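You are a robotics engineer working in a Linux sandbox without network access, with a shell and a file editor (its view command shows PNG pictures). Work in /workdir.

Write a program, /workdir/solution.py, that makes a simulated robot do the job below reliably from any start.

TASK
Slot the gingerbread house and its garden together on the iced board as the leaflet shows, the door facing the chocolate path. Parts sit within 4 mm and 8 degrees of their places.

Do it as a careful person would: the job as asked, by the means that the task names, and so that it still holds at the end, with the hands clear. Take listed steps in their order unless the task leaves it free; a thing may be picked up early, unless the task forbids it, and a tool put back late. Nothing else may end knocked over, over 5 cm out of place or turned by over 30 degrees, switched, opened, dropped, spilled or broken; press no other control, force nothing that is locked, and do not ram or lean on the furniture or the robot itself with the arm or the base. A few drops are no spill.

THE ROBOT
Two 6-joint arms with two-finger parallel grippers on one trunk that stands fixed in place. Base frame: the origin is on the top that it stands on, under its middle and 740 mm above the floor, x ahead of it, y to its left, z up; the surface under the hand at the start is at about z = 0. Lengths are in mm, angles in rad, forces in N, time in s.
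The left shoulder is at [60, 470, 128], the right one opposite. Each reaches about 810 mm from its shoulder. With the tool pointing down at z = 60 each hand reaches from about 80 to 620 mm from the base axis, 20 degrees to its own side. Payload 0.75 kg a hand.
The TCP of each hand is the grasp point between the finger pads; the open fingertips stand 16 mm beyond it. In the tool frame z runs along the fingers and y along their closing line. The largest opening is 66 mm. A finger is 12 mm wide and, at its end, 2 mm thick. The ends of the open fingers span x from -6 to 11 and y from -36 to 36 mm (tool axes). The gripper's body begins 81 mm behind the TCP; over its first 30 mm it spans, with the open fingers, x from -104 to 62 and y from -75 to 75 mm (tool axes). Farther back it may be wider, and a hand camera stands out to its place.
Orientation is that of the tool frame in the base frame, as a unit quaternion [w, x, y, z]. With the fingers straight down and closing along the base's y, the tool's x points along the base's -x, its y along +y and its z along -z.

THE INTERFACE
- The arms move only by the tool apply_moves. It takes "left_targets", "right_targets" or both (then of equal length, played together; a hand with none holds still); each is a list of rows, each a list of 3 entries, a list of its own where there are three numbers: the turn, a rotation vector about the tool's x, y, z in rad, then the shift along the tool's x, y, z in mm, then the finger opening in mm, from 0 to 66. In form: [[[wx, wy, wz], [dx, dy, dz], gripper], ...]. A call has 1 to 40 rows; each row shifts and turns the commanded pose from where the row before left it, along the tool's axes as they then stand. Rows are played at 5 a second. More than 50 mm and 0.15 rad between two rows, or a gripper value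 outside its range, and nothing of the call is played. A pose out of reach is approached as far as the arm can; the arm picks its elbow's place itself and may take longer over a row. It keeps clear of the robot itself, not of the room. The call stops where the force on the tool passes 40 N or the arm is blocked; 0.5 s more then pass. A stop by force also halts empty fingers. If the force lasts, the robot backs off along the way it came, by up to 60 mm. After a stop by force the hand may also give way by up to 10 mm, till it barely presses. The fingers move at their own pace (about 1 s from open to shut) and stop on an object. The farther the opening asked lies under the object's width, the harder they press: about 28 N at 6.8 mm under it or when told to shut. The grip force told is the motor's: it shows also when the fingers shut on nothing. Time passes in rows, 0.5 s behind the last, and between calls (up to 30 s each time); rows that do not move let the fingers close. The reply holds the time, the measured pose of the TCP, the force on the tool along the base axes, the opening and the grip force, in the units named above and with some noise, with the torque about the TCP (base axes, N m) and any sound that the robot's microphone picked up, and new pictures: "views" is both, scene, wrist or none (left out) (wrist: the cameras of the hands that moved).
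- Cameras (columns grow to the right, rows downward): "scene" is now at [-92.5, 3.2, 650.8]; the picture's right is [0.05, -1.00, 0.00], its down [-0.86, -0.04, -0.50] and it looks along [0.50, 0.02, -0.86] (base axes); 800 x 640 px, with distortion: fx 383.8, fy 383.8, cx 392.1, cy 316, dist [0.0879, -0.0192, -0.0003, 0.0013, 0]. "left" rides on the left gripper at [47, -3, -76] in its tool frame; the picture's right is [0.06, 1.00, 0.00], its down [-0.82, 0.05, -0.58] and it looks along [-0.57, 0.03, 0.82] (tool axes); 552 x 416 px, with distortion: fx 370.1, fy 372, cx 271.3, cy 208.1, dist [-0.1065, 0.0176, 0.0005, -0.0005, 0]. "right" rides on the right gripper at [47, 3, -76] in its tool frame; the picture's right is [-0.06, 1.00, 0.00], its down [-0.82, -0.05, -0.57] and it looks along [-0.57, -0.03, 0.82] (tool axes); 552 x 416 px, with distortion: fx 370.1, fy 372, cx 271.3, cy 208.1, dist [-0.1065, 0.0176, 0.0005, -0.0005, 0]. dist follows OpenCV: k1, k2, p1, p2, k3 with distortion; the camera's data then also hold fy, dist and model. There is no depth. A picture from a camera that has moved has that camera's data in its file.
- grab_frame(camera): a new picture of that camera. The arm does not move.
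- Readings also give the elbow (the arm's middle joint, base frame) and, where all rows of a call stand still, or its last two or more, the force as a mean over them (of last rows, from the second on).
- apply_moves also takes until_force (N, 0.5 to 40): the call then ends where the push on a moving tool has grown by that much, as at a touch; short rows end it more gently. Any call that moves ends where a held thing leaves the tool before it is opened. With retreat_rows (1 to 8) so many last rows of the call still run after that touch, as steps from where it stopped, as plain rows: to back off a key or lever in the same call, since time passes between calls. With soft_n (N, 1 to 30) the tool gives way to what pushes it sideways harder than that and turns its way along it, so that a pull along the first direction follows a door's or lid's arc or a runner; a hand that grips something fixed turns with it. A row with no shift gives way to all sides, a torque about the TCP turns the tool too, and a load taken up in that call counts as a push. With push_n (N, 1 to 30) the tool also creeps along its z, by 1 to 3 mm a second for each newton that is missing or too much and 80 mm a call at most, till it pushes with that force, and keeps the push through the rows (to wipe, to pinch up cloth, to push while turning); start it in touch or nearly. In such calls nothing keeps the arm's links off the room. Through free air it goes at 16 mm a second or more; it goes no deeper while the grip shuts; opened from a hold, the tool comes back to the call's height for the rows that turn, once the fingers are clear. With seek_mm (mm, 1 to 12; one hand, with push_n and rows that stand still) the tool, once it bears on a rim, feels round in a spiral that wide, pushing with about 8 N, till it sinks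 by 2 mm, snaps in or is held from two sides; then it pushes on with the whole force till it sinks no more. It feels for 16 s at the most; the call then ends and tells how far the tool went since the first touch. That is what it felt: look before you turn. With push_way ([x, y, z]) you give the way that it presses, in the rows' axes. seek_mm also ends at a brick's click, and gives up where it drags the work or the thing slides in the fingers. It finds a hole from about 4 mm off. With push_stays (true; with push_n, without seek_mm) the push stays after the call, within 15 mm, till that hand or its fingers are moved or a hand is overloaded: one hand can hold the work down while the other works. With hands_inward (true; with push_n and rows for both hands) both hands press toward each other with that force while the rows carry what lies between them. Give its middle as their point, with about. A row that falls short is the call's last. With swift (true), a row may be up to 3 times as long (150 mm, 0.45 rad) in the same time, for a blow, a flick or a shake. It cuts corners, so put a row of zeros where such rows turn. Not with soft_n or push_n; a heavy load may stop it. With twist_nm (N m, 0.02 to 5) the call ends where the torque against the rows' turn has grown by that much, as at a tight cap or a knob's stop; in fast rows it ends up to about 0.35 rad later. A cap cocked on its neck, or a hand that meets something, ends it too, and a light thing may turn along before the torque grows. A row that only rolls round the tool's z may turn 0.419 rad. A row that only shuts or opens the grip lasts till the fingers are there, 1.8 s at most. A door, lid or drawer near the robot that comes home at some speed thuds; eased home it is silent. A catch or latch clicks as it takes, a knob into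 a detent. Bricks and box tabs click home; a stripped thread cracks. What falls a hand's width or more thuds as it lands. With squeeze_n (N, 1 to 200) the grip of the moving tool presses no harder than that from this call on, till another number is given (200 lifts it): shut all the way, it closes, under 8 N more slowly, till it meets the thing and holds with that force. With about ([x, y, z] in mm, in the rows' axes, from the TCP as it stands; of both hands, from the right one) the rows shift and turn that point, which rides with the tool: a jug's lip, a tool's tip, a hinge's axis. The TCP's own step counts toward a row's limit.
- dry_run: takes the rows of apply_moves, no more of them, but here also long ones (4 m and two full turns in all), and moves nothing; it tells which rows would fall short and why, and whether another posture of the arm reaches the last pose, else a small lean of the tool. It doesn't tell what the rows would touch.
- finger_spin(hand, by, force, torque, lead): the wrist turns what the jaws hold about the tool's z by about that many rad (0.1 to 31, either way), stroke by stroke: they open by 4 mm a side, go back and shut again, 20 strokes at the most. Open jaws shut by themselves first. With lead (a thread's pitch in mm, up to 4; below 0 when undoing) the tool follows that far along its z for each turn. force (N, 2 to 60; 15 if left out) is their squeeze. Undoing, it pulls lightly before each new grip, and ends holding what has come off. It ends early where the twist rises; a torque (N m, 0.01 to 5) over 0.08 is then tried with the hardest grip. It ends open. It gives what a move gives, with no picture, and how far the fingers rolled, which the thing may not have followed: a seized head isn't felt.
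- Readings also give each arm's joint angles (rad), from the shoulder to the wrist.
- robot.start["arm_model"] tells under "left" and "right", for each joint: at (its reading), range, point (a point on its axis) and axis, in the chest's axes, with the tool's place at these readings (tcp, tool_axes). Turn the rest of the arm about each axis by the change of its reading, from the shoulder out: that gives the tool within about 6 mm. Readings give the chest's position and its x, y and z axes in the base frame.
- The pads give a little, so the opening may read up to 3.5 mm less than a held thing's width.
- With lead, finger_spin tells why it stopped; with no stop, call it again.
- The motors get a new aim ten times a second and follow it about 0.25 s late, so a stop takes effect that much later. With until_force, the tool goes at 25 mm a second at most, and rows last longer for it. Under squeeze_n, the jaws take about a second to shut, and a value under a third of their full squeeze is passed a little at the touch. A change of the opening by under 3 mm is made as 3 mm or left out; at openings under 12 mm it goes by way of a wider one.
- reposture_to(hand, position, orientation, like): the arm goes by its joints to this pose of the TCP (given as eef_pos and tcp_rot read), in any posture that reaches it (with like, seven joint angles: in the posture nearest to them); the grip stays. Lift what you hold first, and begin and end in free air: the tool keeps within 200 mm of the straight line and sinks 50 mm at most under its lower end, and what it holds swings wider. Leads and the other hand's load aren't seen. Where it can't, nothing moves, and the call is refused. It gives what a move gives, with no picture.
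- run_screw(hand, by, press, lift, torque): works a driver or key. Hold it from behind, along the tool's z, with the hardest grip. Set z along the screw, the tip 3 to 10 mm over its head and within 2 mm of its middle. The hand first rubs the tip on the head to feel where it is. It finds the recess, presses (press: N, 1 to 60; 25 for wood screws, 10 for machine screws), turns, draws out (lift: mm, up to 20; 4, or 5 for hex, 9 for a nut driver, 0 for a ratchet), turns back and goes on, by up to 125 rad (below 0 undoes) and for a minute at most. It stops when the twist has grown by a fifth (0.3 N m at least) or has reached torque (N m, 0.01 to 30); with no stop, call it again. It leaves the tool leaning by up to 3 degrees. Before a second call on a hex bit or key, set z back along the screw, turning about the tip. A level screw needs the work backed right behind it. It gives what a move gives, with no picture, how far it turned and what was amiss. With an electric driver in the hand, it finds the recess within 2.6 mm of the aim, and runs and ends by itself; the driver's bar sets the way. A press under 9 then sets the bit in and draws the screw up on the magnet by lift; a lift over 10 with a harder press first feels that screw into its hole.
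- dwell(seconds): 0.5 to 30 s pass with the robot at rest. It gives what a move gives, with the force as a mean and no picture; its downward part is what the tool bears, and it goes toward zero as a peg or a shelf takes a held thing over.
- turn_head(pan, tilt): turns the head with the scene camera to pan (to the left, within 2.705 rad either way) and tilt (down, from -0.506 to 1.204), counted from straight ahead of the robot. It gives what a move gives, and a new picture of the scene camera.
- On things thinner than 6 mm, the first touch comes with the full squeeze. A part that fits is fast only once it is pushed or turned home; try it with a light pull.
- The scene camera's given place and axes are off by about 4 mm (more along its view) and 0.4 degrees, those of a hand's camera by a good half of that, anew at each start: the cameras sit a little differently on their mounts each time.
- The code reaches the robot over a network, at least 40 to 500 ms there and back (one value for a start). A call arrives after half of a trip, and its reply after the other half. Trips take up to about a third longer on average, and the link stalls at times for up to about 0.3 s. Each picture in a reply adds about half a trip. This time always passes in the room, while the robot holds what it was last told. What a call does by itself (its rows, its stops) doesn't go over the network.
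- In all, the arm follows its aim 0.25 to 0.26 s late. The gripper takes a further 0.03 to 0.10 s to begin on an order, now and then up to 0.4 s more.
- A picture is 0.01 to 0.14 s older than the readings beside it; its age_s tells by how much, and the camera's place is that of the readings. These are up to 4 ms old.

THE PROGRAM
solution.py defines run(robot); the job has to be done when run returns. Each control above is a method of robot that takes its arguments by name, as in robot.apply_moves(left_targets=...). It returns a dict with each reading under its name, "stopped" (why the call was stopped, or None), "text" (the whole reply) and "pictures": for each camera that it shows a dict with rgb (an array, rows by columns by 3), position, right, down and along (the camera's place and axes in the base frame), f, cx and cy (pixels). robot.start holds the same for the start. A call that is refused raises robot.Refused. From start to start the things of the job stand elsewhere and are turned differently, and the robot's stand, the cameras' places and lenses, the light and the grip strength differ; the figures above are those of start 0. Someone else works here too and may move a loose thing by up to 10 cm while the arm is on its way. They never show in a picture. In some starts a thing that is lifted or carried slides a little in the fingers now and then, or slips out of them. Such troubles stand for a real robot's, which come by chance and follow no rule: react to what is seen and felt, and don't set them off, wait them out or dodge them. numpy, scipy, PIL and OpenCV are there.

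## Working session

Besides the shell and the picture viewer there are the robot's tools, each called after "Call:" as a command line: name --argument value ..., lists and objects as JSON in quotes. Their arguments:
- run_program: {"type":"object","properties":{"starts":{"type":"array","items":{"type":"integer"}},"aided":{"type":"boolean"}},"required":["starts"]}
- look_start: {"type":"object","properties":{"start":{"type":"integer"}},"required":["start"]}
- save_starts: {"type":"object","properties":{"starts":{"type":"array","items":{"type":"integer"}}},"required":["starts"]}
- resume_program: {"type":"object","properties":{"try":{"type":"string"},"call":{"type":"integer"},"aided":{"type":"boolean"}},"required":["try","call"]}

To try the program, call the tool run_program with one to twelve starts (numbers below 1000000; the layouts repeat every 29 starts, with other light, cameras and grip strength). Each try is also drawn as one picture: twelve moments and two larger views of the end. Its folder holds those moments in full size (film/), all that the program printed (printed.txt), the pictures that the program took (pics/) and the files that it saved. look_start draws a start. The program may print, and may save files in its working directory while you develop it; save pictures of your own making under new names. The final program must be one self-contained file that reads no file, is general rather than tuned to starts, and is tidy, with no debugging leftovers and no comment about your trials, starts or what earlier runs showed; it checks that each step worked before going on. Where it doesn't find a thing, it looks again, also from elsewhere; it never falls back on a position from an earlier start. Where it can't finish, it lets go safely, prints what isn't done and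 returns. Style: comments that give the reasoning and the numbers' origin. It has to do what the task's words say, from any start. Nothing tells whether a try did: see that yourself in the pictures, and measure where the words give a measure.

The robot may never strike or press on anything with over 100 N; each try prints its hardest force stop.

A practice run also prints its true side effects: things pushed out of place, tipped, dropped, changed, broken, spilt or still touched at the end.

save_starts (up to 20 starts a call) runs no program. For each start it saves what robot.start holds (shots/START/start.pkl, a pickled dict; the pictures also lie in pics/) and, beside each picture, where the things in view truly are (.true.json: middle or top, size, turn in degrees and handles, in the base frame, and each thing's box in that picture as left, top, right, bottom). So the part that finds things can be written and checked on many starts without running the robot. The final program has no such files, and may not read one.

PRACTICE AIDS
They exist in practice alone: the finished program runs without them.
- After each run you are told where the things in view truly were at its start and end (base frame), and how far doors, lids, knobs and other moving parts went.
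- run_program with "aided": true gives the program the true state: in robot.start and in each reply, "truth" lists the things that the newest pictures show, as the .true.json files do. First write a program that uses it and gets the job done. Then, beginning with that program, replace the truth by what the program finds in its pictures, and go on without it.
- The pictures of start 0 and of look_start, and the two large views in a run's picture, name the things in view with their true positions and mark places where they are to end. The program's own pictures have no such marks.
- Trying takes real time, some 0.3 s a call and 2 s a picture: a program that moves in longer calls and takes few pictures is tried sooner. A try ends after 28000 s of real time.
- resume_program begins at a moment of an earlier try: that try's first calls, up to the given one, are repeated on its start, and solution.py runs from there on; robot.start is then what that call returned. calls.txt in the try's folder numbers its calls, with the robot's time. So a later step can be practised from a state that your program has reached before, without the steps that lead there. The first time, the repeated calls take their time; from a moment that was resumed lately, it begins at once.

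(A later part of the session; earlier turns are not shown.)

```bash
cd /workdir; ls; ls dev runs; cat runs/010_start21/printed.txt | head -100; cat solution.py
```

```text
dev
pics
runs
shots
solution.py
start0
tmp
dev:
__pycache__
an1.py
ba0.py
cam.py
kin.py
xc.py
xl.py

runs:
002_start1
004_start21
005_start21
006_start21
007_start13
007_start21
008_start21
009_start21
010_start21
1  left t 3.4 cmd [300. 380. 260.] err [ 1.5  0.9 -2.6] [-0.5  1.1 -0.1] None [7.6, -3.4, 4.6] 66.0
2  right t 5.3 cmd [ 300. -400.  260.] err [ 2.1  0.4 -2.1] [0.  0.9 0. ] None [7.7, 2.7, 5.8] 66.0
3  left t 7.7 cmd [290. 160. 200.] err [-3.2  4.9  4.2] [-0.5  0.3 -0.2] None [-5.2, 8.0, -2.3] 66.0
4 cal left t 9.3 cmd [247.2  86.4 163.3] err [-0.7  4.9  4.3] [-0.5 -0.   0.3] None [-4.3, 8.9, -1.8] 66.0
5 cal left t 13.2 cmd [314.   98.2 163.3] err [-2.3  2.   4.3] [-0.7 -0.1  0.1] None [-7.2, 9.2, -3.0] 66.0
6 cal left t 16.0 cmd [245.  172.4 148.7] err [ 0.5 -0.5 -3.3] [0.4 0.1 0.1] None [6.1, -6.9, 0.7] 66.0
7 cal left t 20.3 cmd [278.6 110.1 153.4] err [-1.8  2.3  3.9] [-0.6 -0.6 -0.3] None [-6.4, 6.5, -2.9] 66.0
8 cal left t 22.6 cmd [216.3  81.8 116. ] err [0.7 0.8 2.4] [-0.3 -0.2  0.3] None [2.1, -3.6, 2.6] 66.0
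left (np.int64(193), np.float64(0.08587648831285512))
left (np.int64(205), np.float64(0.1166295759608568))
left (np.int64(233), np.float64(0.17124393163869323))
left (np.int64(177), np.float64(0.07407126528233256))
left (np.int64(175), np.float64(0.10609318271454574))
9  left t 26.4 cmd [290. 160. 200.] err [-2.5  2.   3.6] [-0.8 -0.3  0.1] None [-6.9, 7.4, -3.8] 66.0
10  left t 28.9 cmd [300. 380. 260.] err [ 2.7  0.9 -3.3] [-0.9  0.3  0.2] None [7.6, -3.4, 2.6] 66.0
11  right t 31.5 cmd [ 290. -160.  200.] err [-1.8 -3.3  2. ] [-0.3  0.2  0.1] None [-5.7, -8.7, -3.4] 66.0
12 cal right t 33.5 cmd [247.2 -20.4 163.3] err [-0.7 -2.2  1.3] [ 0.1 -0.3 -0.4] None [-4.0, -13.8, -5.4] 66.0
13 cal right t 37.4 cmd [314.  -32.2 163.3] err [-1.5 -0.8  1.7] [-0.1 -0.2 -0.2] None [-8.6, -14.6, -5.0] 66.0
14 cal right t 40.1 cmd [ 245.  -106.4  148.7] err [ 1.4 -0.1 -7.6] [-1.4  0.3 -0.1] None [5.3, 9.0, 1.4] 66.0
15 cal right t 44.4 cmd [278.6 -44.1 153.4] err [-1.5 -1.9  0.8] [-0.1 -0.5  0.4] None [-6.7, -9.1, -2.4] 66.0
16 cal right t 46.5 cmd [216.3 -15.8 116. ] err [1.5 0.3 5.9] [ 0.4 -0.3 -0.1] None [0.1, 1.7, 5.1] 66.0
right (np.int64(176), np.float64(0.21295777472594624))
right (np.int64(203), np.float64(0.25437928462877013))
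right (np.int64(251), np.float64(0.34320336901187015))
right (np.int64(159), np.float64(0.16162615747552342))
right (np.int64(147), np.float64(0.14114256318912238))
17  right t 50.2 cmd [ 290. -160.  200.] err [ -0.9   2.  -12.7] [-1.6  0.9  0.2] None [0.2, 0.7, -7.7] 66.0
18  right t 52.8 cmd [ 300. -400.  260.] err [ 4.   1.7 -2.1] [0.2 0.5 0.1] None [8.3, 3.0, 3.2] 66.0
calib [ 16.6  10.5  -7.7 -19.6 -19.8  56.9  -3.1  -0.6   2.2  -4.3  -0.4  -0.4  10.8  13.  -12.7 -55.3  33.5   4.5  -1.6   2.9   0.4   3.1  -2.1   0.    3.7   0.  -14.8] 1.3115532109646584
board [314.09189887  39.2524008    0.        ] -89.84543550259673
19  right t 55.8 cmd [ 276.1 -143.7  251.6] err [-1.8 -2.7  1.9] [-0.4 -0.3 -0.1] None [-5.4, -9.3, -5.4] 66.0
20 self left t 59.3 cmd [278.8 136.8 202. ] err [-0.6  4.9  3.9] [-0.5 -0.2  0.2] None [-4.4, 6.7, -2.5] 66.0
21 grip right t 63.8 cmd [ 287.  -111.8  272.1] err [ 1.3  2.9 -6.9] [-0.8  0.7  0.2] None [9.2, 7.0, 2.4] 66.0
22 self left t 66.5 cmd [278.8 136.8 202. ] err [-0.2  2.7  3.5] [-0.5 -0.3  0.2] None [-4.5, 7.5, -3.8] 7.1
23 grip right t 67.6 cmd [ 287.  -111.8  272.1] err [ 1.5  2.3 -7. ] [-0.7  0.6  0.2] None [7.0, 5.2, 0.5] 66.0
24 self left t 71.7 cmd [278.8 136.8 202. ] err [-0.9  2.3  4. ] [-0.4 -0.3 -0.2] None [-1.7, 3.0, -0.7] 66.0
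25 grip right t 72.8 cmd [ 287.  -111.8  272.1] err [ 1.4  1.8 -7. ] [-0.7  0.5  0. ] None [5.1, 5.1, 0.8] 66.0
26 self left t 75.5 cmd [278.8 136.8 202. ] err [-1.1  1.1  3.9] [-0.6 -0.3 -0.2] None [-5.3, 7.2, -3.2] 8.5
27 grip right t 76.6 cmd [ 287.  -111.8  272.1] err [ 1.   1.3 -6.8] [-0.6  0.5 -0.1] None [4.7, 4.3, -0.3] 66.0
28 self left t 82.9 cmd [278.8 136.8 202. ] err [-0.3  1.1  3. ] [-0.6 -0.3  0.3] None [-1.3, 3.1, -1.3] 66.0
29 grip right t 84.0 cmd [ 287.  -111.8  272.1] err [ 0.8  1.  -6.2] [-0.6  0.5 -0.1] None [3.4, 2.7, 0.4] 66.0
30 self left t 86.5 cmd [278.8 136.8 202. ] err [-0.6  1.2  2.7] [-0.6 -0.3 -0.2] None [1.3, -2.0, 2.9] 7.5
31 grip right t 87.6 cmd [ 287.  -111.8  272.1] err [ 0.8  0.9 -5.9] [-0.6  0.4  0.1] None [2.3, 2.3, -0.3] 66.0
32 self left t 91.7 cmd [278.8 136.8 202. ] err [-1.   1.2  2.4] [-0.5 -0.2  0.3] None [-0.3, -1.0, 2.2] 66.0
33 grip right t 92.8 cmd [ 287.  -111.8  272.1] err [ 0.8  0.6 -5.2] [-0.5  0.4 -0.1] None [2.3, 2.2, 0.0] 66.0
34 self left t 95.3 cmd [278.8 136.8 202. ] err [-1.   1.1  2.1] [-0.5 -0.2 -0. ] None [-0.2, -0.3, 1.1] 7.1
35 grip right t 96.4 cmd [ 287.  -111.8  272.1] err [ 0.7  0.5 -4.9] [-0.4  0.3 -0.1] None [2.6, 2.2, -1.4] 66.0
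36  right t 97.7 cmd [ 287.2 -120.8  237.2] err [-1.1  0.8  4.7] [ 0.5 -0.8  0.1] None [1.2, 0.4, 3.8] 66.0
37  left t 100.9 cmd [277.2 206.2 231.4] err [ 0.5 -2.5 -4.4] [ 0.   0.3 -0.5] None [5.6, -8.0, 2.5] 7.1
38  left t 103.2 cmd [313.8 398.2 230.6] err [ 1.6 -0.4 -2.6] [-0.7  0.5 -0.2] None [7.9, -2.5, 2.8] 28.2
39  left t 104.8 cmd [314.2 398.4 130.7] err [ 0.3 -0.5  4.2] [-0.9 -0.5 -0.1] None [0.4, -0.3, 4.7] 28.2
40 servo left t 105.8 cmd [314.2 398.7 126.6] err [ 0.6 -0.3  3.9] [-1.2 -0.6 -0. ] None [0.5, 1.2, 4.2] 28.2
servo 1 [-0.02   0.64   0.257 -0.004 -0.005 -0.001]
41  left t 107.4 cmd [314.3 398.5  90.9] err [ 0.5 -1.9  3.3] [-1.1 -0.4 -0.1] None [1.0, -0.9, 5.1] 28.2
42 servo left t 108.5 cmd [313.7 400.6  87.2] err [ 1.3 -1.7  3.6] [-1.2 -0.6 -0.1] None [0.6, 0.3, 4.0] 28.2
43 servo left t 109.5 cmd [312.6 400.3  87.3] err [ 1.4 -1.4  2.5] [-1.4 -0.7 -0.2] None [1.0, 0.0, 3.3] 28.2
servo 2 [ 0.409 -0.295  1.091  0.001 -0.002  0.001]
44 grasp_wall left t 112.0 cmd [312.6 400.3  87.3] err [ 1.7 -1.3  2.3] [-1.3 -0.9 -0.2] None [1.1, 0.7, 2.9] 6.1
45  left t 113.9 cmd [314.2 398.4 120.8] err [-2.7 -1.1 -7.2] [-0.5  1.2  0. ] None [1.3, -0.4, -6.4] 6.1
46  left t 115.7 cmd [313.8 398.3 255.6] err [ 0.2  1.3 -7.9] [-0.8  1.4 -0.1] None [2.1, 0.1, -6.7] 6.1
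47  left t 118.8 cmd [277.2 206.2 256.4] err [-2.   3.7  3.1] [-0.9 -0.2  0. ] None [-4.8, 6.4, -6.3] 6.1
48 held_wall left t 120.3 cmd [278.8 136.9 232. ] err [-2.3  5.1  3.3] [-0.5  0.1 -0. ] None [-4.8, 8.3, -4.9] 6.1
49 face_wall right t 122.4 cmd [288.6  33.  214.4] err [-1.4 -2.3  0.3] [-0.3 -0.2  0.3] None [-5.2, -9.6, -1.4] 66.0
50  right t 124.5 cmd [ 287.2 -120.8  237.2] err [ 1.7  2.7 -6.9] [-0.6  0.7  0.1] None [7.6, 7.4, 0.2] 66.0
51  left t 125.9 cmd [277.2 206.2 256.4] err [ 1.4 -2.7 -4.2] [0.  0.5 0. ] None [6.6, -8.3, 3.9] 6.1
52  left t 128.9 cmd [313.8 398.3 255.6] err [ 2.   0.5 -3.2] [-0.8  0.9 -0. ] None [7.8, -3.0, 4.2] 6.1
53  left t 130.8 cmd [314.2 398.9 119.5] err [-0.5  0.2  3.9] [-1.1 -0.4  0.1] None [0.7, 0.7, 4.0] 6.1
54 servo left t 131.8 cmd [314.  398.8 107.1] err [-0.3 -0.3  4.2] [-1.2 -0.4 -0.2] None [-0.1, 1.0, 5.1] 6.1
servo 1 [-0.347 -0.557  0.207 -0.    -0.002  0.007]
55 servo left t 132.8 cmd [314.  399.3  98.8] err [ 0.3 -1.1  4.7] [-1.2 -0.3 -0.3] None [-0.6, 0.7, 4.1] 6.1
56 servo left t 133.9 cmd [315.6 403.2 106.4] err [-1.  -2.5 -3.4] [-0.6  1.2 -0.4] None [7.6, -3.5, -0.5] 6.1
57 servo left t 134.9 cmd [314.9 397.4 109. ] err [-2.3 -0.7 -5.4] [-0.7  1.3 -0.1] None [1.4, -0.9, -5.6] 6.1
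58 servo left t 135.9 cmd [317.4 399.4 102.2] err [-2.4  0.1  1.8] [-1.4 -0.  -0.1] None [-4.2, 1.6, 1.4] 6.1
servo 3 [ 0.506  0.8   -0.488 -0.004 -0.006 -0.001]
59 back left t 137.6 cmd [314.3 399.   89.6] err [ 3.5 -1.   9.6] [-0.9 -1.2  0.2] None [2.0, 0.4, 24.0] 6.1
60  left t 139.8 cmd [314.3 399.   89.6] err [ 0.3 -1.9  3.9] [-1.3 -0.7  0.4] None [-0.8, -0.3, 4.5] 28.2
61  left t 141.7 cmd [313.8 398.2 230.6] err [-1.   0.1 -6.9] [-0.9  1.3 -0. ] None [0.5, -1.0, -5.5] 28.2
62  left t 142.9 cmd [363.8 404.6 231.1] err [-3.4  0.1  0. ] [-1.1  0.2 -0.1] None [-7.4, 1.0, -4.0] 28.2
63  left t 144.3 cmd [364.1 404.7 156.2] err [ 0.2 -0.5  4.3] [-1.1 -0.3 -0.1] None [0.2, -0.6, 4.5] 28.2
64 servo left t 145.4 cmd [364.  405.1 150.8] err [ 0.2 -0.1  4. ] [-1.3 -0.4  0.2] None [0.7, 0.2, 4.3] 28.2
servo 1 [ 0.349  0.106  1.393  0.002 -0.003 -0.005]
65  left t 147.0 cmd [364.3 404.8 116.3] err [ 0.7 -1.9  4.1] [-1.2 -0.3  0.2] None [1.3, 0.1, 5.8] 28.2
66 servo left t 148.1 cmd [363.5 406.7 111. ] err [ 0.9 -0.6  3.7] [-1.3 -0.4 -0. ] None [0.7, 0.4, 3.7] 28.2
67 servo left t 149.1 cmd [365.  405.1 122.6] err [-1.8 -1.2 -7.7] [-0.8  1.5 -0. ] None [3.9, -0.1, -4.0] 28.2
68 servo left t 150.1 cmd [367.3 404.6 124.1] err [-3.  -1.8 -7.3] [-0.7  1.7 -0.4] None [4.2, -1.2, -2.5] 28.2
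69 servo left t 151.1 cmd [367.3 406.5 123.6] err [-1.8 -1.4 -6.3] [-1.3  1.5 -0.4] None [5.6, -0.7, -1.7] 28.2
servo 3 [ 0.194  1.245 -1.019 -0.004 -0.011 -0.001]
70 grasp_door left t 153.6 cmd [367.3 406.5 123.6] err [-1.6 -1.  -5.8] [-1.1  1.4 -0. ] None [3.4, 0.3, -0.1] 6.5
71  left t 155.1 cmd [364.1 404.7 146.2] err [-2.5 -0.2 -9.6] [-0.6  1.3  0.1] None [1.1, -0.5, -6.4] 6.5
72  left t 156.7 cmd [363.8 404.6 256.1] err [ 1.2  0.7 -8.8] [-0.7  1.3 -0.3] None [-0.1, -1.0, -6.0] 6.5
73  left t 159.8 cmd [277.2 206.2 256.4] err [-2.   3.   3.2] [-0.8 -0.3 -0.3] None [-5.0, 7.0, -6.4] 6.5
74 held_door left t 161.2 cmd [278.8 136.9 232. ] err [-1.3  3.9  3.1] [-0.4 -0.1 -0.1] None [-6.2, 8.5, -4.6] 6.5
75 face_door right t 163.1 cmd [289.    2.7 203.1] err [-1.1 -3.   0.1] [-0.1 -0.7  0.3] None [-4.4, -8.7, -0.3] 66.0
76  right t 165.0 cmd [ 287.2 -120.8  237.2] err [ 2.8  3.3 -5.9] [-0.7  0.8 -0.3] None [7.2, 7.3, -1.1] 66.0
77  left t 166.4 cmd [277.2 206.2 256.4] err [ 1.9 -2.5 -4.2] [ 0.   0.4 -0.1] None [7.0, -8.4, 2.5] 6.5
78  left t 169.5 cmd [363.8 404.6 256.1] err [ 2.2  1.  -5.2] [-0.9  1.3 -0.1] None [9.0, -2.6, 4.1] 6.5
79  left t 171.1 cmd [365.6 405.4 147.7] err [-1.4 -0.2  5. ] [-1.1 -0.2 -0.4] None [0.2, -0.9, 3.1] 6.5
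80 servo left t 172.2 cmd [366.8 405.6 134.7] err [-1.6  0.1  5.2] [-1.5 -0.4 -0.2] None [0.3, 1.3, 3.1] 6.5
servo 1 [ 0.349 -0.362 -0.211 -0.003 -0.009 -0.002]
81 servo left t 173.2 cmd [366.1 405.6 125.6] err [-0.9 -0.3  5.3] [-1.6 -0.4  0.1] None [0.1, 0.1, 3.4] 6.5
import sys; sys.path.insert(0,'/workdir/dev')
from xc import *
def run(robot):
    try: main(robot)
    finally: save()
def main(robot):
    L,R,B=setup(robot)
    th=truth(robot.start)
    def show(a,b,name,sg,dz=45,dist=175):
        S=T_(DOWN,[280,sg*130,230])
        a.to(S,views='wrist',tag='held_'+name)
        b.to(viewT(b,[280,sg*130,230-dz],Rz(sg*90)@Ry(-58)@DOWN,dist,28),views='wrist',tag='face_'+name)
        LOG[-1]['holder']=FK(a.side,qest(b.o,a.side)+a.off)
    # the gripper itself
    R.to(T_(DOWN,[280,-150,250]))
    for yaw in (0,90,-90,-180):
        for g in (66,8):
            L.to(T_(Rz(yaw)@DOWN,[280,130,200]),g=g,still=5,views='wrist',tag='self')
            R.to(viewT(R,[280,130,270],Rz(90)@Ry(-62)@DOWN,330,30),views='wrist',tag='grip')
            LOG[-1]['holder']=FK('left',qest(R.o,'left')+L.off)
    R.to(T_(Rz(90)@Ry(-58)@DOWN,[280,-120,230]))
    L.to(T_(Rz(-90)@DOWN,[280,200,230]))
    seen=set()
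    for t in th:
        n=t['name'].split()[-1] if 'gable' not in t['name'] else t['name'].split()[0]
        if n in seen or n not in('wall','door','window','tree','man','snowman'): continue
        seen.add(n)
        Rg=Rz(t['yaw'])@DOWN;c=np.array([*t['centre'][:2],t['foot_top_z'][1]-10])
        L.to(T_(Rg,[*c[:2],230]),g=28);L.to(T_(Rg,c+[0,0,40]));L.servo(T_(Rg,c+[0,0,40]));L.to(T_(Rg,c),joint=False,step=10);L.servo(T_(Rg,c))
        L.go(L.p,L.R,g=0,still=6,views='wrist',tag='grasp_'+n);G=L.T()
        L.to(T_(Rg,c+[0,0,30]),joint=False,step=8);L.to(T_(Rg,[*c[:2],255]),joint=False);L.to(T_(DOWN,[280,200,255]))
        show(L,R,n,1,dz=t['size'][2]/2-10,dist=215 if n in('door','window') else 185)
        R.to(T_(Rz(90)@Ry(-58)@DOWN,[280,-120,230]))
        L.to(T_(DOWN,[280,200,255]));L.to(T_(Rg,[*c[:2],255]));L.to(T_(p=[0,0,30])@G,joint=False);L.servo(T_(p=[0,0,22])@G);L.servo(T_(p=[0,0,14])@G)
        L.to(G,joint=False,step=4,tag='back');L.go(L.p,L.R,g=28,still=5);L.to(T_(Rg,[*c[:2],230]),joint=False)
```

```bash
cd /workdir; cat dev/kin.py dev/xl.py dev/cam.py dev/xc.py
```

```text
import numpy as np
from scipy.spatial.transform import Rotation as Rot
def rz(a):
    c,s=np.cos(a),np.sin(a); return np.array([[c,-s,0],[s,c,0],[0,0,1.]])
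def ry(a):
    c,s=np.cos(a),np.sin(a); return np.array([[c,0,s],[0,1.,0],[-s,0,c]])
LO=np.array([-3.05433,-1.81514,0.03491,-3.05433,-1.8326,-3.05433]);HI=np.array([3.05433,1.22173,3.10669,3.05433,2.19911,3.05433])
UP=np.array([59.55,0,300.]);FORE=300.;HAND=200.
SG={'left':np.array([-1,1,1,-1,1,-1.]),'right':np.ones(6)}
SH={'left':np.array([60,470,128.]),'right':np.array([60,-470,128.])}
def q6(o,side): return np.delete(np.array(o[side+'_joint angles']),2)
def fk(side,q,jac=False):
    q=q*SG[side]
    R1=rz(q[0]);R2=R1@ry(q[1]);e=SH[side]+R2@UP
    R3=R2@ry(q[2]);w=e+R3[:,2]*FORE
    R4=R3@rz(q[3]);R5=R4@ry(q[4]);R6=R5@rz(q[5]);p=w+R6[:,2]*HAND
    if not jac: return p,R6
    ax=np.array([[0,0,1],R1[:,1],R1[:,1],R3[:,2],R4[:,1],R6[:,2]])*SG[side][:,None]
    pt=np.array([SH[side],SH[side],e,w,w,w])
    return p,R6,np.vstack([np.cross(ax,p-pt).T,ax.T])
def ik(side,p,R):
    d=p-R[:,2]*HAND-SH[side]
    q1=np.arctan2(d[1],d[0]);r=np.hypot(d[0],d[1]);L=np.hypot(r,d[2]);U=np.linalg.norm(UP);off=np.arctan2(UP[0],UP[2])
    c=(L*L-U*U-FORE**2)/(2*U*FORE)
    if abs(c)>1: return None
    b=np.arccos(c);q3=b+off
    q2=np.arctan2(r,d[2])-np.arctan2(FORE*np.sin(b),U+FORE*np.cos(b))-off
    M=(rz(q1)@ry(q2+q3)).T@R
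    q5=np.arccos(np.clip(M[2,2],-1,1));q4=np.arctan2(M[1,2],M[0,2]);q6_=np.arctan2(M[2,1],-M[2,0])
    return np.array([q1,q2,q3,q4,q5,q6_])*SG[side]
def ok(side,p,R,m=0.05):
    q=ik(side,p,R)
    return q is not None and np.all(q>LO+m) and np.all(q<HI-m) and q[2]>0.3
import numpy as np, os, sys, pickle, time
from scipy.spatial.transform import Rotation as Rot
from kin import *
np.set_printoptions(suppress=True,linewidth=200)
def q2R(q): return Rot.from_quat([q[1],q[2],q[3],q[0]]).as_matrix()
DOWN=np.diag([-1.,1,-1])
def Rz(d): return Rot.from_euler('z',d,degrees=True).as_matrix()
def Ry(d): return Rot.from_euler('y',d,degrees=True).as_matrix()
def Rx(d): return Rot.from_euler('x',d,degrees=True).as_matrix()
LOG=[]
def save(): pickle.dump(LOG,open('log.pkl','wb'))
class Arm:
    def __init__(s,robot,side):
        s.r=robot;s.side=side
        s.p=np.array(robot.start[side+'_eef_pos']);s.R=q2R(robot.start[side+'_tcp_rot']);s.g=66
    def play(s,poses,views='none',tag='',**k):
        rows=[]
        for p,R in poses:
            rows.append([Rot.from_matrix(s.R.T@R).as_rotvec().tolist(),(s.R.T@(p-s.p)).tolist(),s.g]);s.p,s.R=p,R
        while len(rows)>40:
            s.r.apply_moves(**{s.side+'_targets':rows[:38]});rows=rows[38:]
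        o=s.r.apply_moves(**{s.side+'_targets':rows},views=views,**k)
        pm=np.array(o[s.side+'_eef_pos']);Rm=q2R(o[s.side+'_tcp_rot']);s.pm=pm;s.Rm=Rm
        print(len(LOG),tag,s.side,'t',o['t'],'cmd',p.round(1),'err',(pm-p).round(1),np.degrees(Rot.from_matrix(Rm@R.T).as_rotvec()).round(1),o['stopped'],o[s.side+'_ft_force'],o[s.side+'_finger_gap'])
        LOG.append(dict(side=s.side,p=p,R=R,o=o,tag=tag))
        return o
    def go(s,p,R,g=None,step=30,still=1,joint=True,**k):
        if g is not None:s.g=g
        p=np.array(p,float)
        if not ok(s.side,p,R): print('UNREACHABLE',k.get('tag'),p,ik(s.side,p,R)); return None
        q0=ik(s.side,s.p,s.R);q1=ik(s.side,p,R)
        n=int(max(1,np.ceil(np.linalg.norm(p-s.p)/step)))
        while True:
            if joint: P=[fk(s.side,q0+(q1-q0)*i/n) for i in range(n+1)]
            else:
                w=Rot.from_matrix(s.R.T@R).as_rotvec()
                P=[(s.p+(p-s.p)*i/n,s.R@Rot.from_rotvec(w*i/n).as_matrix()) for i in range(n+1)]
            if all(np.linalg.norm(a[0]-b[0])<=step*1.2 and Rot.from_matrix(a[1].T@b[1]).magnitude()<0.14 for a,b in zip(P,P[1:])): break
            n+=1
        return s.play(P[1:]+[P[-1]]*still,**k)
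    def look(s,target,R,dist,tag='',ang=22):
        "put target on a ray in the upper middle of the picture, dist from the camera"
        ray=np.array([-np.sin(np.radians(ang)),0,np.cos(np.radians(ang))])
        pt=np.array([47,0,-76])+dist*ray
        return s.go(np.array(target)-R@pt,R,views='wrist',tag=tag)
import numpy as np,cv2
from scipy.spatial.transform import Rotation as Rot
def T_(R=np.eye(3),p=(0,0,0)):
    T=np.eye(4);T[:3,:3]=R;T[:3,3]=p;return T
def inv(T): return T_(T[:3,:3].T,-T[:3,:3].T@T[:3,3])
def ap(T,P): return P@T[:3,:3].T+T[:3,3]
def ex(v): return T_(Rot.from_rotvec(v[3:]).as_matrix(),v[:3])
def lg(T): return np.r_[T[:3,3],Rot.from_matrix(T[:3,:3]).as_rotvec()]
def camT(p):
    R=np.array([p['right'],p['down'],p['along']]).T
    u,_,vt=np.linalg.svd(R);return T_(u@vt,p['position'])
def proj(p,Pc):
    x=Pc[...,0]/Pc[...,2];y=Pc[...,1]/Pc[...,2];k1,k2,p1,p2,k3=p['dist'];r=x*x+y*y
    d=1+r*(k1+r*(k2+r*k3))
    return np.stack([p['f']*(x*d+2*p1*x*y+p2*(r+2*x*x))+p['cx'],p['fy']*(y*d+p1*(r+2*y*y)+2*p2*x*y)+p['cy']],-1)
def ray(p,uv):
    K=np.array([[p['f'],0,p['cx']],[0,p['fy'],p['cy']],[0,0,1]])
    xy=cv2.undistortPointsIter(np.array(uv,float).reshape(-1,1,2),K,np.array(p['dist']),None,None,(3,50,1e-9)).reshape(-1,2)
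    return np.c_[xy,np.ones(len(xy))]
def rectify(p,Tc,Tplane,x0,x1,y0,y1,s=4):
    "picture of plane z=0 of Tplane, x to the right, y up"
    X,Y=np.meshgrid(np.arange(x0,x1,1/s),np.arange(y1,y0,-1/s))
    Pc=ap(inv(Tc)@Tplane,np.stack([X,Y,0*X],-1));uv=proj(p,Pc).astype(np.float32)
    uv[(Pc[...,2]<5)|(np.hypot(Pc[...,0],Pc[...,1])>1.5*Pc[...,2])]=-10
    return cv2.remap(p['rgb'],uv[...,0],uv[...,1],cv2.INTER_CUBIC)
"exploration helpers: calibration on the board, friction-aware servo"
from an1 import *
def qest(o,s):
    q=q6(o,s);p,R,J=fk(s,q,True)
    e=np.r_[(o[s+'_eef_pos']-p)/0.06,Rot.from_matrix(q2R(o[s+'_tcp_rot'])@R.T).as_rotvec()/0.0006,np.zeros(6)]
    return q+np.linalg.lstsq(np.vstack([J[:3]/0.06,J[3:]/0.0006,np.eye(6)/0.0008]),e,rcond=None)[0]
def FK(s,q): p,R=fk(s,q);return T_(R,p)
def IK(s,T): return ik(s,T[:3,3],T[:3,:3])
def calibrate(obs,B0):
    "obs: (side,q,X,T board in camera)"
    def f(x):
        B=B0@ex(np.r_[x[24:26],0,0,0,x[26]/1000]);r=[]
        for s,q,X,T in obs:
            k=0 if s=='left' else 12
            Tc=FK(s,q+x[k:k+6]/1000)@ex(x[k+6:k+12]*[1,1,1,.001,.001,.001])@X
            d=inv(B)@Tc@T;c=ap(inv(T),np.array([0,0,180.]))
            r.append(np.r_[ap(d,c)-c,lg(d)[3:]*200]/0.25)
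        return np.r_[np.ravel(r),x/np.r_[np.tile([20,15,15,45,45,45,2,2,2,4,4,4],2),5,5,30]]
    s=least_squares(f,np.zeros(27));x=s.x
    print('calib',x.round(1),s.fun[:-27].std())
    return x,B0@ex(np.r_[x[24:26],0,0,0,x[26]/1000])
class CArm(Arm):
    def __init__(s,robot,side):
        super().__init__(robot,side);s.off=np.zeros(6);s.o=robot.start
        s.X=inv(T_(s.R,s.p))@camT(robot.start['pictures'][side])
    def play(s,*a,**k):
        o=super().play(*a,**k);s.o=o;s.q=qest(o,s.side)
        if o['stopped']: s.p,s.R=s.pm,s.Rm
        LOG[-1].update(T=s.T(),Tc=s.T()@s.X)
        return o
    def T(s): return FK(s.side,s.q+s.off)
    def to(s,T,**k):
        q=IK(s.side,T)
        return s.go(*fk(s.side,q-s.off),**k)
    def servo(s,T,n=4,**k):
        qd=IK(s.side,T)-s.off
        for i in range(n):
            e=qd-s.q;u=ik(s.side,s.p,s.R)-s.q
            d=lg(inv(T)@s.T())
            if np.linalg.norm(d[:2])<0.7 and abs(d[2])<1.5 and np.linalg.norm(d[3:])<0.01: break
            up=np.array([3,12,2,3,5,3])*.001;dn=-np.array([3,16,5,3,4,3])*.001
            u=np.where(e>0.0015,np.maximum(u,up),np.where(e<-0.0015,np.minimum(u,dn),u))
            s.play([fk(s.side,qd+u)]*2,tag='servo')
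        print('servo',i,lg(inv(T)@s.T()).round(3))
def truth(o):
    t=o['truth'];return t['things'] if isinstance(t,dict) else t
def setup(robot):
    LOG.append(dict(tag='start',o=robot.start,side=None))
    b=[t for t in truth(robot.start) if t['name'].startswith('iced')][0];B=T_(Rz(b['yaw']),[*b['centre'][:2],0])
    A={s:CArm(robot,s) for s in('left','right')}
    home={'left':[300,380,260],'right':[300,-400,260]}
    for s in A: A[s].go(home[s],DOWN)
    obs=[]
    for s,sg in (('left',1),('right',-1)):
        a=A[s];a.go([290,sg*160,200],DOWN);os_=[]
        for yaw,tilt,az,dist in ((-20,0,0,230),(-140,0,0,230),(-80,25,-60,250),(40,28,-110,220),(40,30,-30,200)):
            R=Rz(az*sg)@Ry(-tilt)@Rz(-az*sg)@Rz(yaw*sg)@DOWN
            o=a.look([b['centre'][0]-30,b['centre'][1]+(sg*40-10),26],R,dist,tag='cal')
            if o: os_.append((o,a.q))
        fing=fingmask([o['pictures'][s] for o,q in os_])
        for o,q in os_:
            p=o['pictures'][s];c=camT(p);best=None
            for y in (-4,-2,0,2,4):
                T,n,e=fitcam(p,inv(T_(np.eye(3),c[:3,3])@T_(Rz(y))@T_(c[:3,:3]))@B,P,N,fing,(30,20,12,6,3,2))
                if best is None or n/(e+0.2)>best[1]/(best[2]+0.2): best=T,n,e
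            print(s,best[1:])
            if best[1]>80 and best[2]<0.35: obs.append((s,q,a.X,best[0]))
        a.go([290,sg*160,200],DOWN);a.go(home[s],DOWN)
    x,B=calibrate(obs,B)
    for s,k in (('left',0),('right',12)):
        A[s].off=x[k:k+6]/1000;A[s].X=ex(x[k+6:k+12]*[1,1,1,.001,.001,.001])@A[s].X
    print('board',B[:3,3],np.degrees(lg(B)[5]))
    return A['left'],A['right'],B
def viewT(a,target,R,dist,ang=22):
    ray=np.array([-np.sin(np.radians(ang)),0,np.cos(np.radians(ang))])
    return T_(R,np.array(target)-R@(np.array([47,0,-76])+dist*ray))
```

```bash
cd /workdir; cat dev/ba0.py dev/an1.py; ls runs/010_start21; ls runs/010_start21/pics | wc -l
```

```text
import sys;sys.path.insert(0,'/workdir/dev')
from xl import *
from cam import *
from scipy.optimize import least_squares
from scipy.ndimage import map_coordinates
def rect(cx,cy,w,h,n1,n2,z=26):
    P=[];N=[]
    for t in np.linspace(-1,1,n1+2)[1:-1]:
        for s in(-1,1): P.append([cx+t*w/2,cy+s*h/2,z]);N.append([0,s,0])
    for t in np.linspace(-1,1,n2+2)[1:-1]:
        for s in(-1,1): P.append([cx+s*w/2,cy+t*h/2,z]);N.append([s,0,0])
    return P,N
def circ(cx,cy,r,n,z=26):
    a=np.arange(n)*2*np.pi/n
    return [[cx+r*np.cos(t),cy+r*np.sin(t),z] for t in a],[[np.cos(t),np.sin(t),0] for t in a]
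m0=np.array([45,34,12.5,128, 115,58,29,12.5, 113,-46,29,12.5, 102,-101,57,12.5, 36,-76,5.5, 7,26.5, 1.5,-26,3,-46,-1,-66,3,-86,1,-106.])
def model(m):
    P=[];N=[]
    def add(a): P.extend(a[0]);N.extend(a[1])
    for s in(-1,1):
        add(rect(s*m[0],m[1],m[2],m[3],3,16));add(rect(s*m[4],m[5],m[6],m[7],5,3));add(rect(s*m[8],m[9],m[10],m[11],5,3));add(rect(s*m[12],m[13],m[14],m[15],9,3));add(circ(s*m[16],m[17],m[18],12))
    for i in range(5): add(circ(m[21+2*i],m[22+2*i],m[19],12,m[20]))
    return np.array(P,float),np.array(N,float)
def search(g,uv,n,r,fing):
    t=np.arange(-r-2,r+2.01,0.5);tg=n[:,::-1]*[1,-1]
    prof=0
    for k in(-1,0,1):
        S=uv[:,None]+t[None,:,None]*n[:,None]+k*tg[:,None]
        prof=prof+map_coordinates(g,[S[...,1],S[...,0]],order=1,mode='nearest')/3
    d=prof[:,4:]-prof[:,:-4];t=t[2:-2]
    i=np.clip((d*np.exp(-0.5*(t/r)**2)).argmax(1),1,len(t)-2);a=np.arange(len(d))
    for _ in range(2): i=np.clip(i+np.sign(d[a,i+1]-d[a,i-1]).astype(int)*(np.maximum(d[a,i+1],d[a,i-1])>d[a,i]),1,len(t)-2)
    y0,y1,y2=d[a,i-1],d[a,i],d[a,i+1]
    off=t[i]+0.5*np.clip(0.5*(y0-y2)/np.minimum(y0-2*y1+y2,-1e-6),-1,1)
    good=(y1>25)&(uv[:,0]>4)&(uv[:,0]<g.shape[1]-5)&(uv[:,1]>4)&(uv[:,1]<g.shape[0]-5)
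    good&=map_coordinates(fing,[uv[:,1],uv[:,0]],order=0,mode='nearest')==0
    return uv+off[:,None]*n,good
def fingmask(pics):
    mx=np.max([p['rgb'].max(2) for p in pics],0)
    return cv2.dilate((mx<85).astype(np.uint8),np.ones((13,13),np.uint8))
def assoc(p,T,P,N,r,fing):
    Pc=ap(T,P);uv=proj(p,Pc);tg=np.cross(N,[0,0,1.]);e=proj(p,ap(T,P+0.1*tg))-uv;o=proj(p,ap(T,P+0.1*N))-uv
    n=e[:,::-1]*[1,-1];n/=np.linalg.norm(n,axis=1)[:,None];n*=np.sign((n*o).sum(1))[:,None]
    tgt,good=search(p['rgb'][...,2].astype(np.float32),uv,n,r,fing)
    good&=(Pc[:,2]>20)&(np.hypot(Pc[:,0],Pc[:,1])<1.3*Pc[:,2])
    return tgt,n,good
def fitcam(p,T,P,N,fing,rs=(20,12,6,3,2)):
    for r in rs:
        tgt,n,g=assoc(p,T,P,N,r,fing)
        f=lambda v:np.r_[((proj(p,ap(ex(v)@T,P[g]))-tgt[g])*n[g]).sum(1),v[:3]/10*(r>3),v[3:]/0.03*(r>3)]
        s=least_squares(f,np.zeros(6),loss='cauchy',f_scale=r/5,x_scale=[1,1,1,.01,.01,.01]);T=ex(s.x)@T
    return T,g.sum(),np.median(np.abs(s.fun))
if __name__=='__main__':
    L=pickle.load(open('runs/006_start21/log.pkl','rb'))
    B=T_(Rz(-89),[314,43,0])
    pics=[l['o']['pictures']['left'] for l in L if l['tag']=='board']
    fing=fingmask([l['o']['pictures']['left'] for l in L if l['tag'] in('board','rack')])
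    P,N=model(m0)
    Ts=[]
    for p in pics:
        c=camT(p);c=T_(np.eye(3),c[:3,3])@T_(Rz(3))@T_(c[:3,:3])
        T,n,e=fitcam(p,inv(c)@B,P,N,fing);Ts.append(T);print(n,round(e,2),(lg(B@inv(T)@inv(camT(p)))[3:]*57.3).round(2),((B@inv(T))[:3,3]-p['position']).round(1))
    m=m0.copy()
    for it in range(4):
        P,N=model(m);A=[assoc(p,T,P,N,3,fing) for p,T in zip(pics,Ts)]
        def f(x):
            mm=m+x[:len(m)];P,N=model(mm);r=[[(mm[0]-45)*100]]
            for i,(p,T,(tgt,n,g)) in enumerate(zip(pics,Ts,A)):
                r.append(((proj(p,ap(ex(x[len(m)+6*i:][:6]*[1,1,1,.01,.01,.01])@T,P[g]))-tgt[g])*n[g]).sum(1))
            return np.concatenate(r+[x*0.01])
        s=least_squares(f,np.zeros(len(m)+6*len(pics)),loss='cauchy',f_scale=0.4,max_nfev=15)
        m=m+s.x[:len(m)];Ts=[ex(s.x[len(m)+6*i:][:6]*[1,1,1,.01,.01,.01])@T for i,T in enumerate(Ts)]
        print(m.round(2),np.median(np.abs(s.fun)))
    for p,T in zip(pics,Ts): print((lg(B@inv(T)@inv(camT(p)))[3:]*57.3).round(2),((B@inv(T))[:3,3]-p['position']).round(1))
    pickle.dump((m,Ts),open('tmp/board_ba.pkl','wb'))
    ims=[rectify(pics[i],inv(Ts[i]),T_(p=(0,0,26)),-160,160,-130,130,3) for i in (0,1,2,3)]
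    cv2.imwrite('tmp/m.png',np.vstack([np.hstack(ims[:2]),np.hstack(ims[2:])])[...,::-1])
import sys;sys.path.insert(0,'/workdir/dev')
from ba0 import *
mb=np.array([45,35,12.6,129, 116,60,28.9,12.5, 112,-45,28.9,12.5, 98,-100,56.9,12.6, 36,-75,5.7, 6.93,26.07, 0,-26,2,-46,-2,-66,2,-86,0,-105.])
P,N=model(mb)
def poses(run,B):
    L=pickle.load(open(f'runs/{run}/log.pkl','rb'));out=[]
    for side in('left','right'):
        ls=[l for l in L if l['side']==side and side in l['o'].get('pictures',{})]
        fing=fingmask([l['o']['pictures'][side] for l in ls[:42]])
        E=None
        for l in ls:
            p=l['o']['pictures'][side];c=camT(p);best=None
            for y in ([-4,-2,0,2,4] if E is None or l['tag']=='rand' else []):
                T,n,e=fitcam(p,inv(T_(np.eye(3),c[:3,3])@T_(Rz(y))@T_(c[:3,:3]))@B,P,N,fing,(30,20,12,6,3,2))
                if best is None or n/(e+0.2)>best[1]/(best[2]+0.2): best=T,n,e
            if E is not None:
                T,n,e=fitcam(p,inv(c@E)@B,P,N,fing)
                if best is None or n/(e+0.2)>best[1]/(best[2]+0.2): best=T,n,e
            T,n,e=best;Tc=B@inv(T);E=inv(c)@Tc
            out.append(dict(side=side,tag=l['tag'],Tc=Tc,c=c,n=n,e=e,q=q6(l['o'],side),qc=ik(side,l['p'],l['R']),qm=ik(side,np.array(l['o'][side+'_eef_pos']),q2R(l['o'][side+'_tcp_rot'])),Tm=T_(q2R(l['o'][side+'_tcp_rot']),l['o'][side+'_eef_pos']),F=l['o'][side+'_ft_force']))
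    return out
if __name__=='__main__':
    for run,B in (('007_start21',T_(Rz(-89),[314,43,0])),('007_start13',T_(Rz(-87),[319,38,0]))):
        out=poses(run,B);pickle.dump(out,open(f'tmp/{run}.pkl','wb'))
        print(run,[(o['n'],round(o['e'],2)) for o in out if o['n']<70 or o['e']>0.2])
calls.txt
film
film.png
log.pkl
pics
printed.txt
solution.py
94
```

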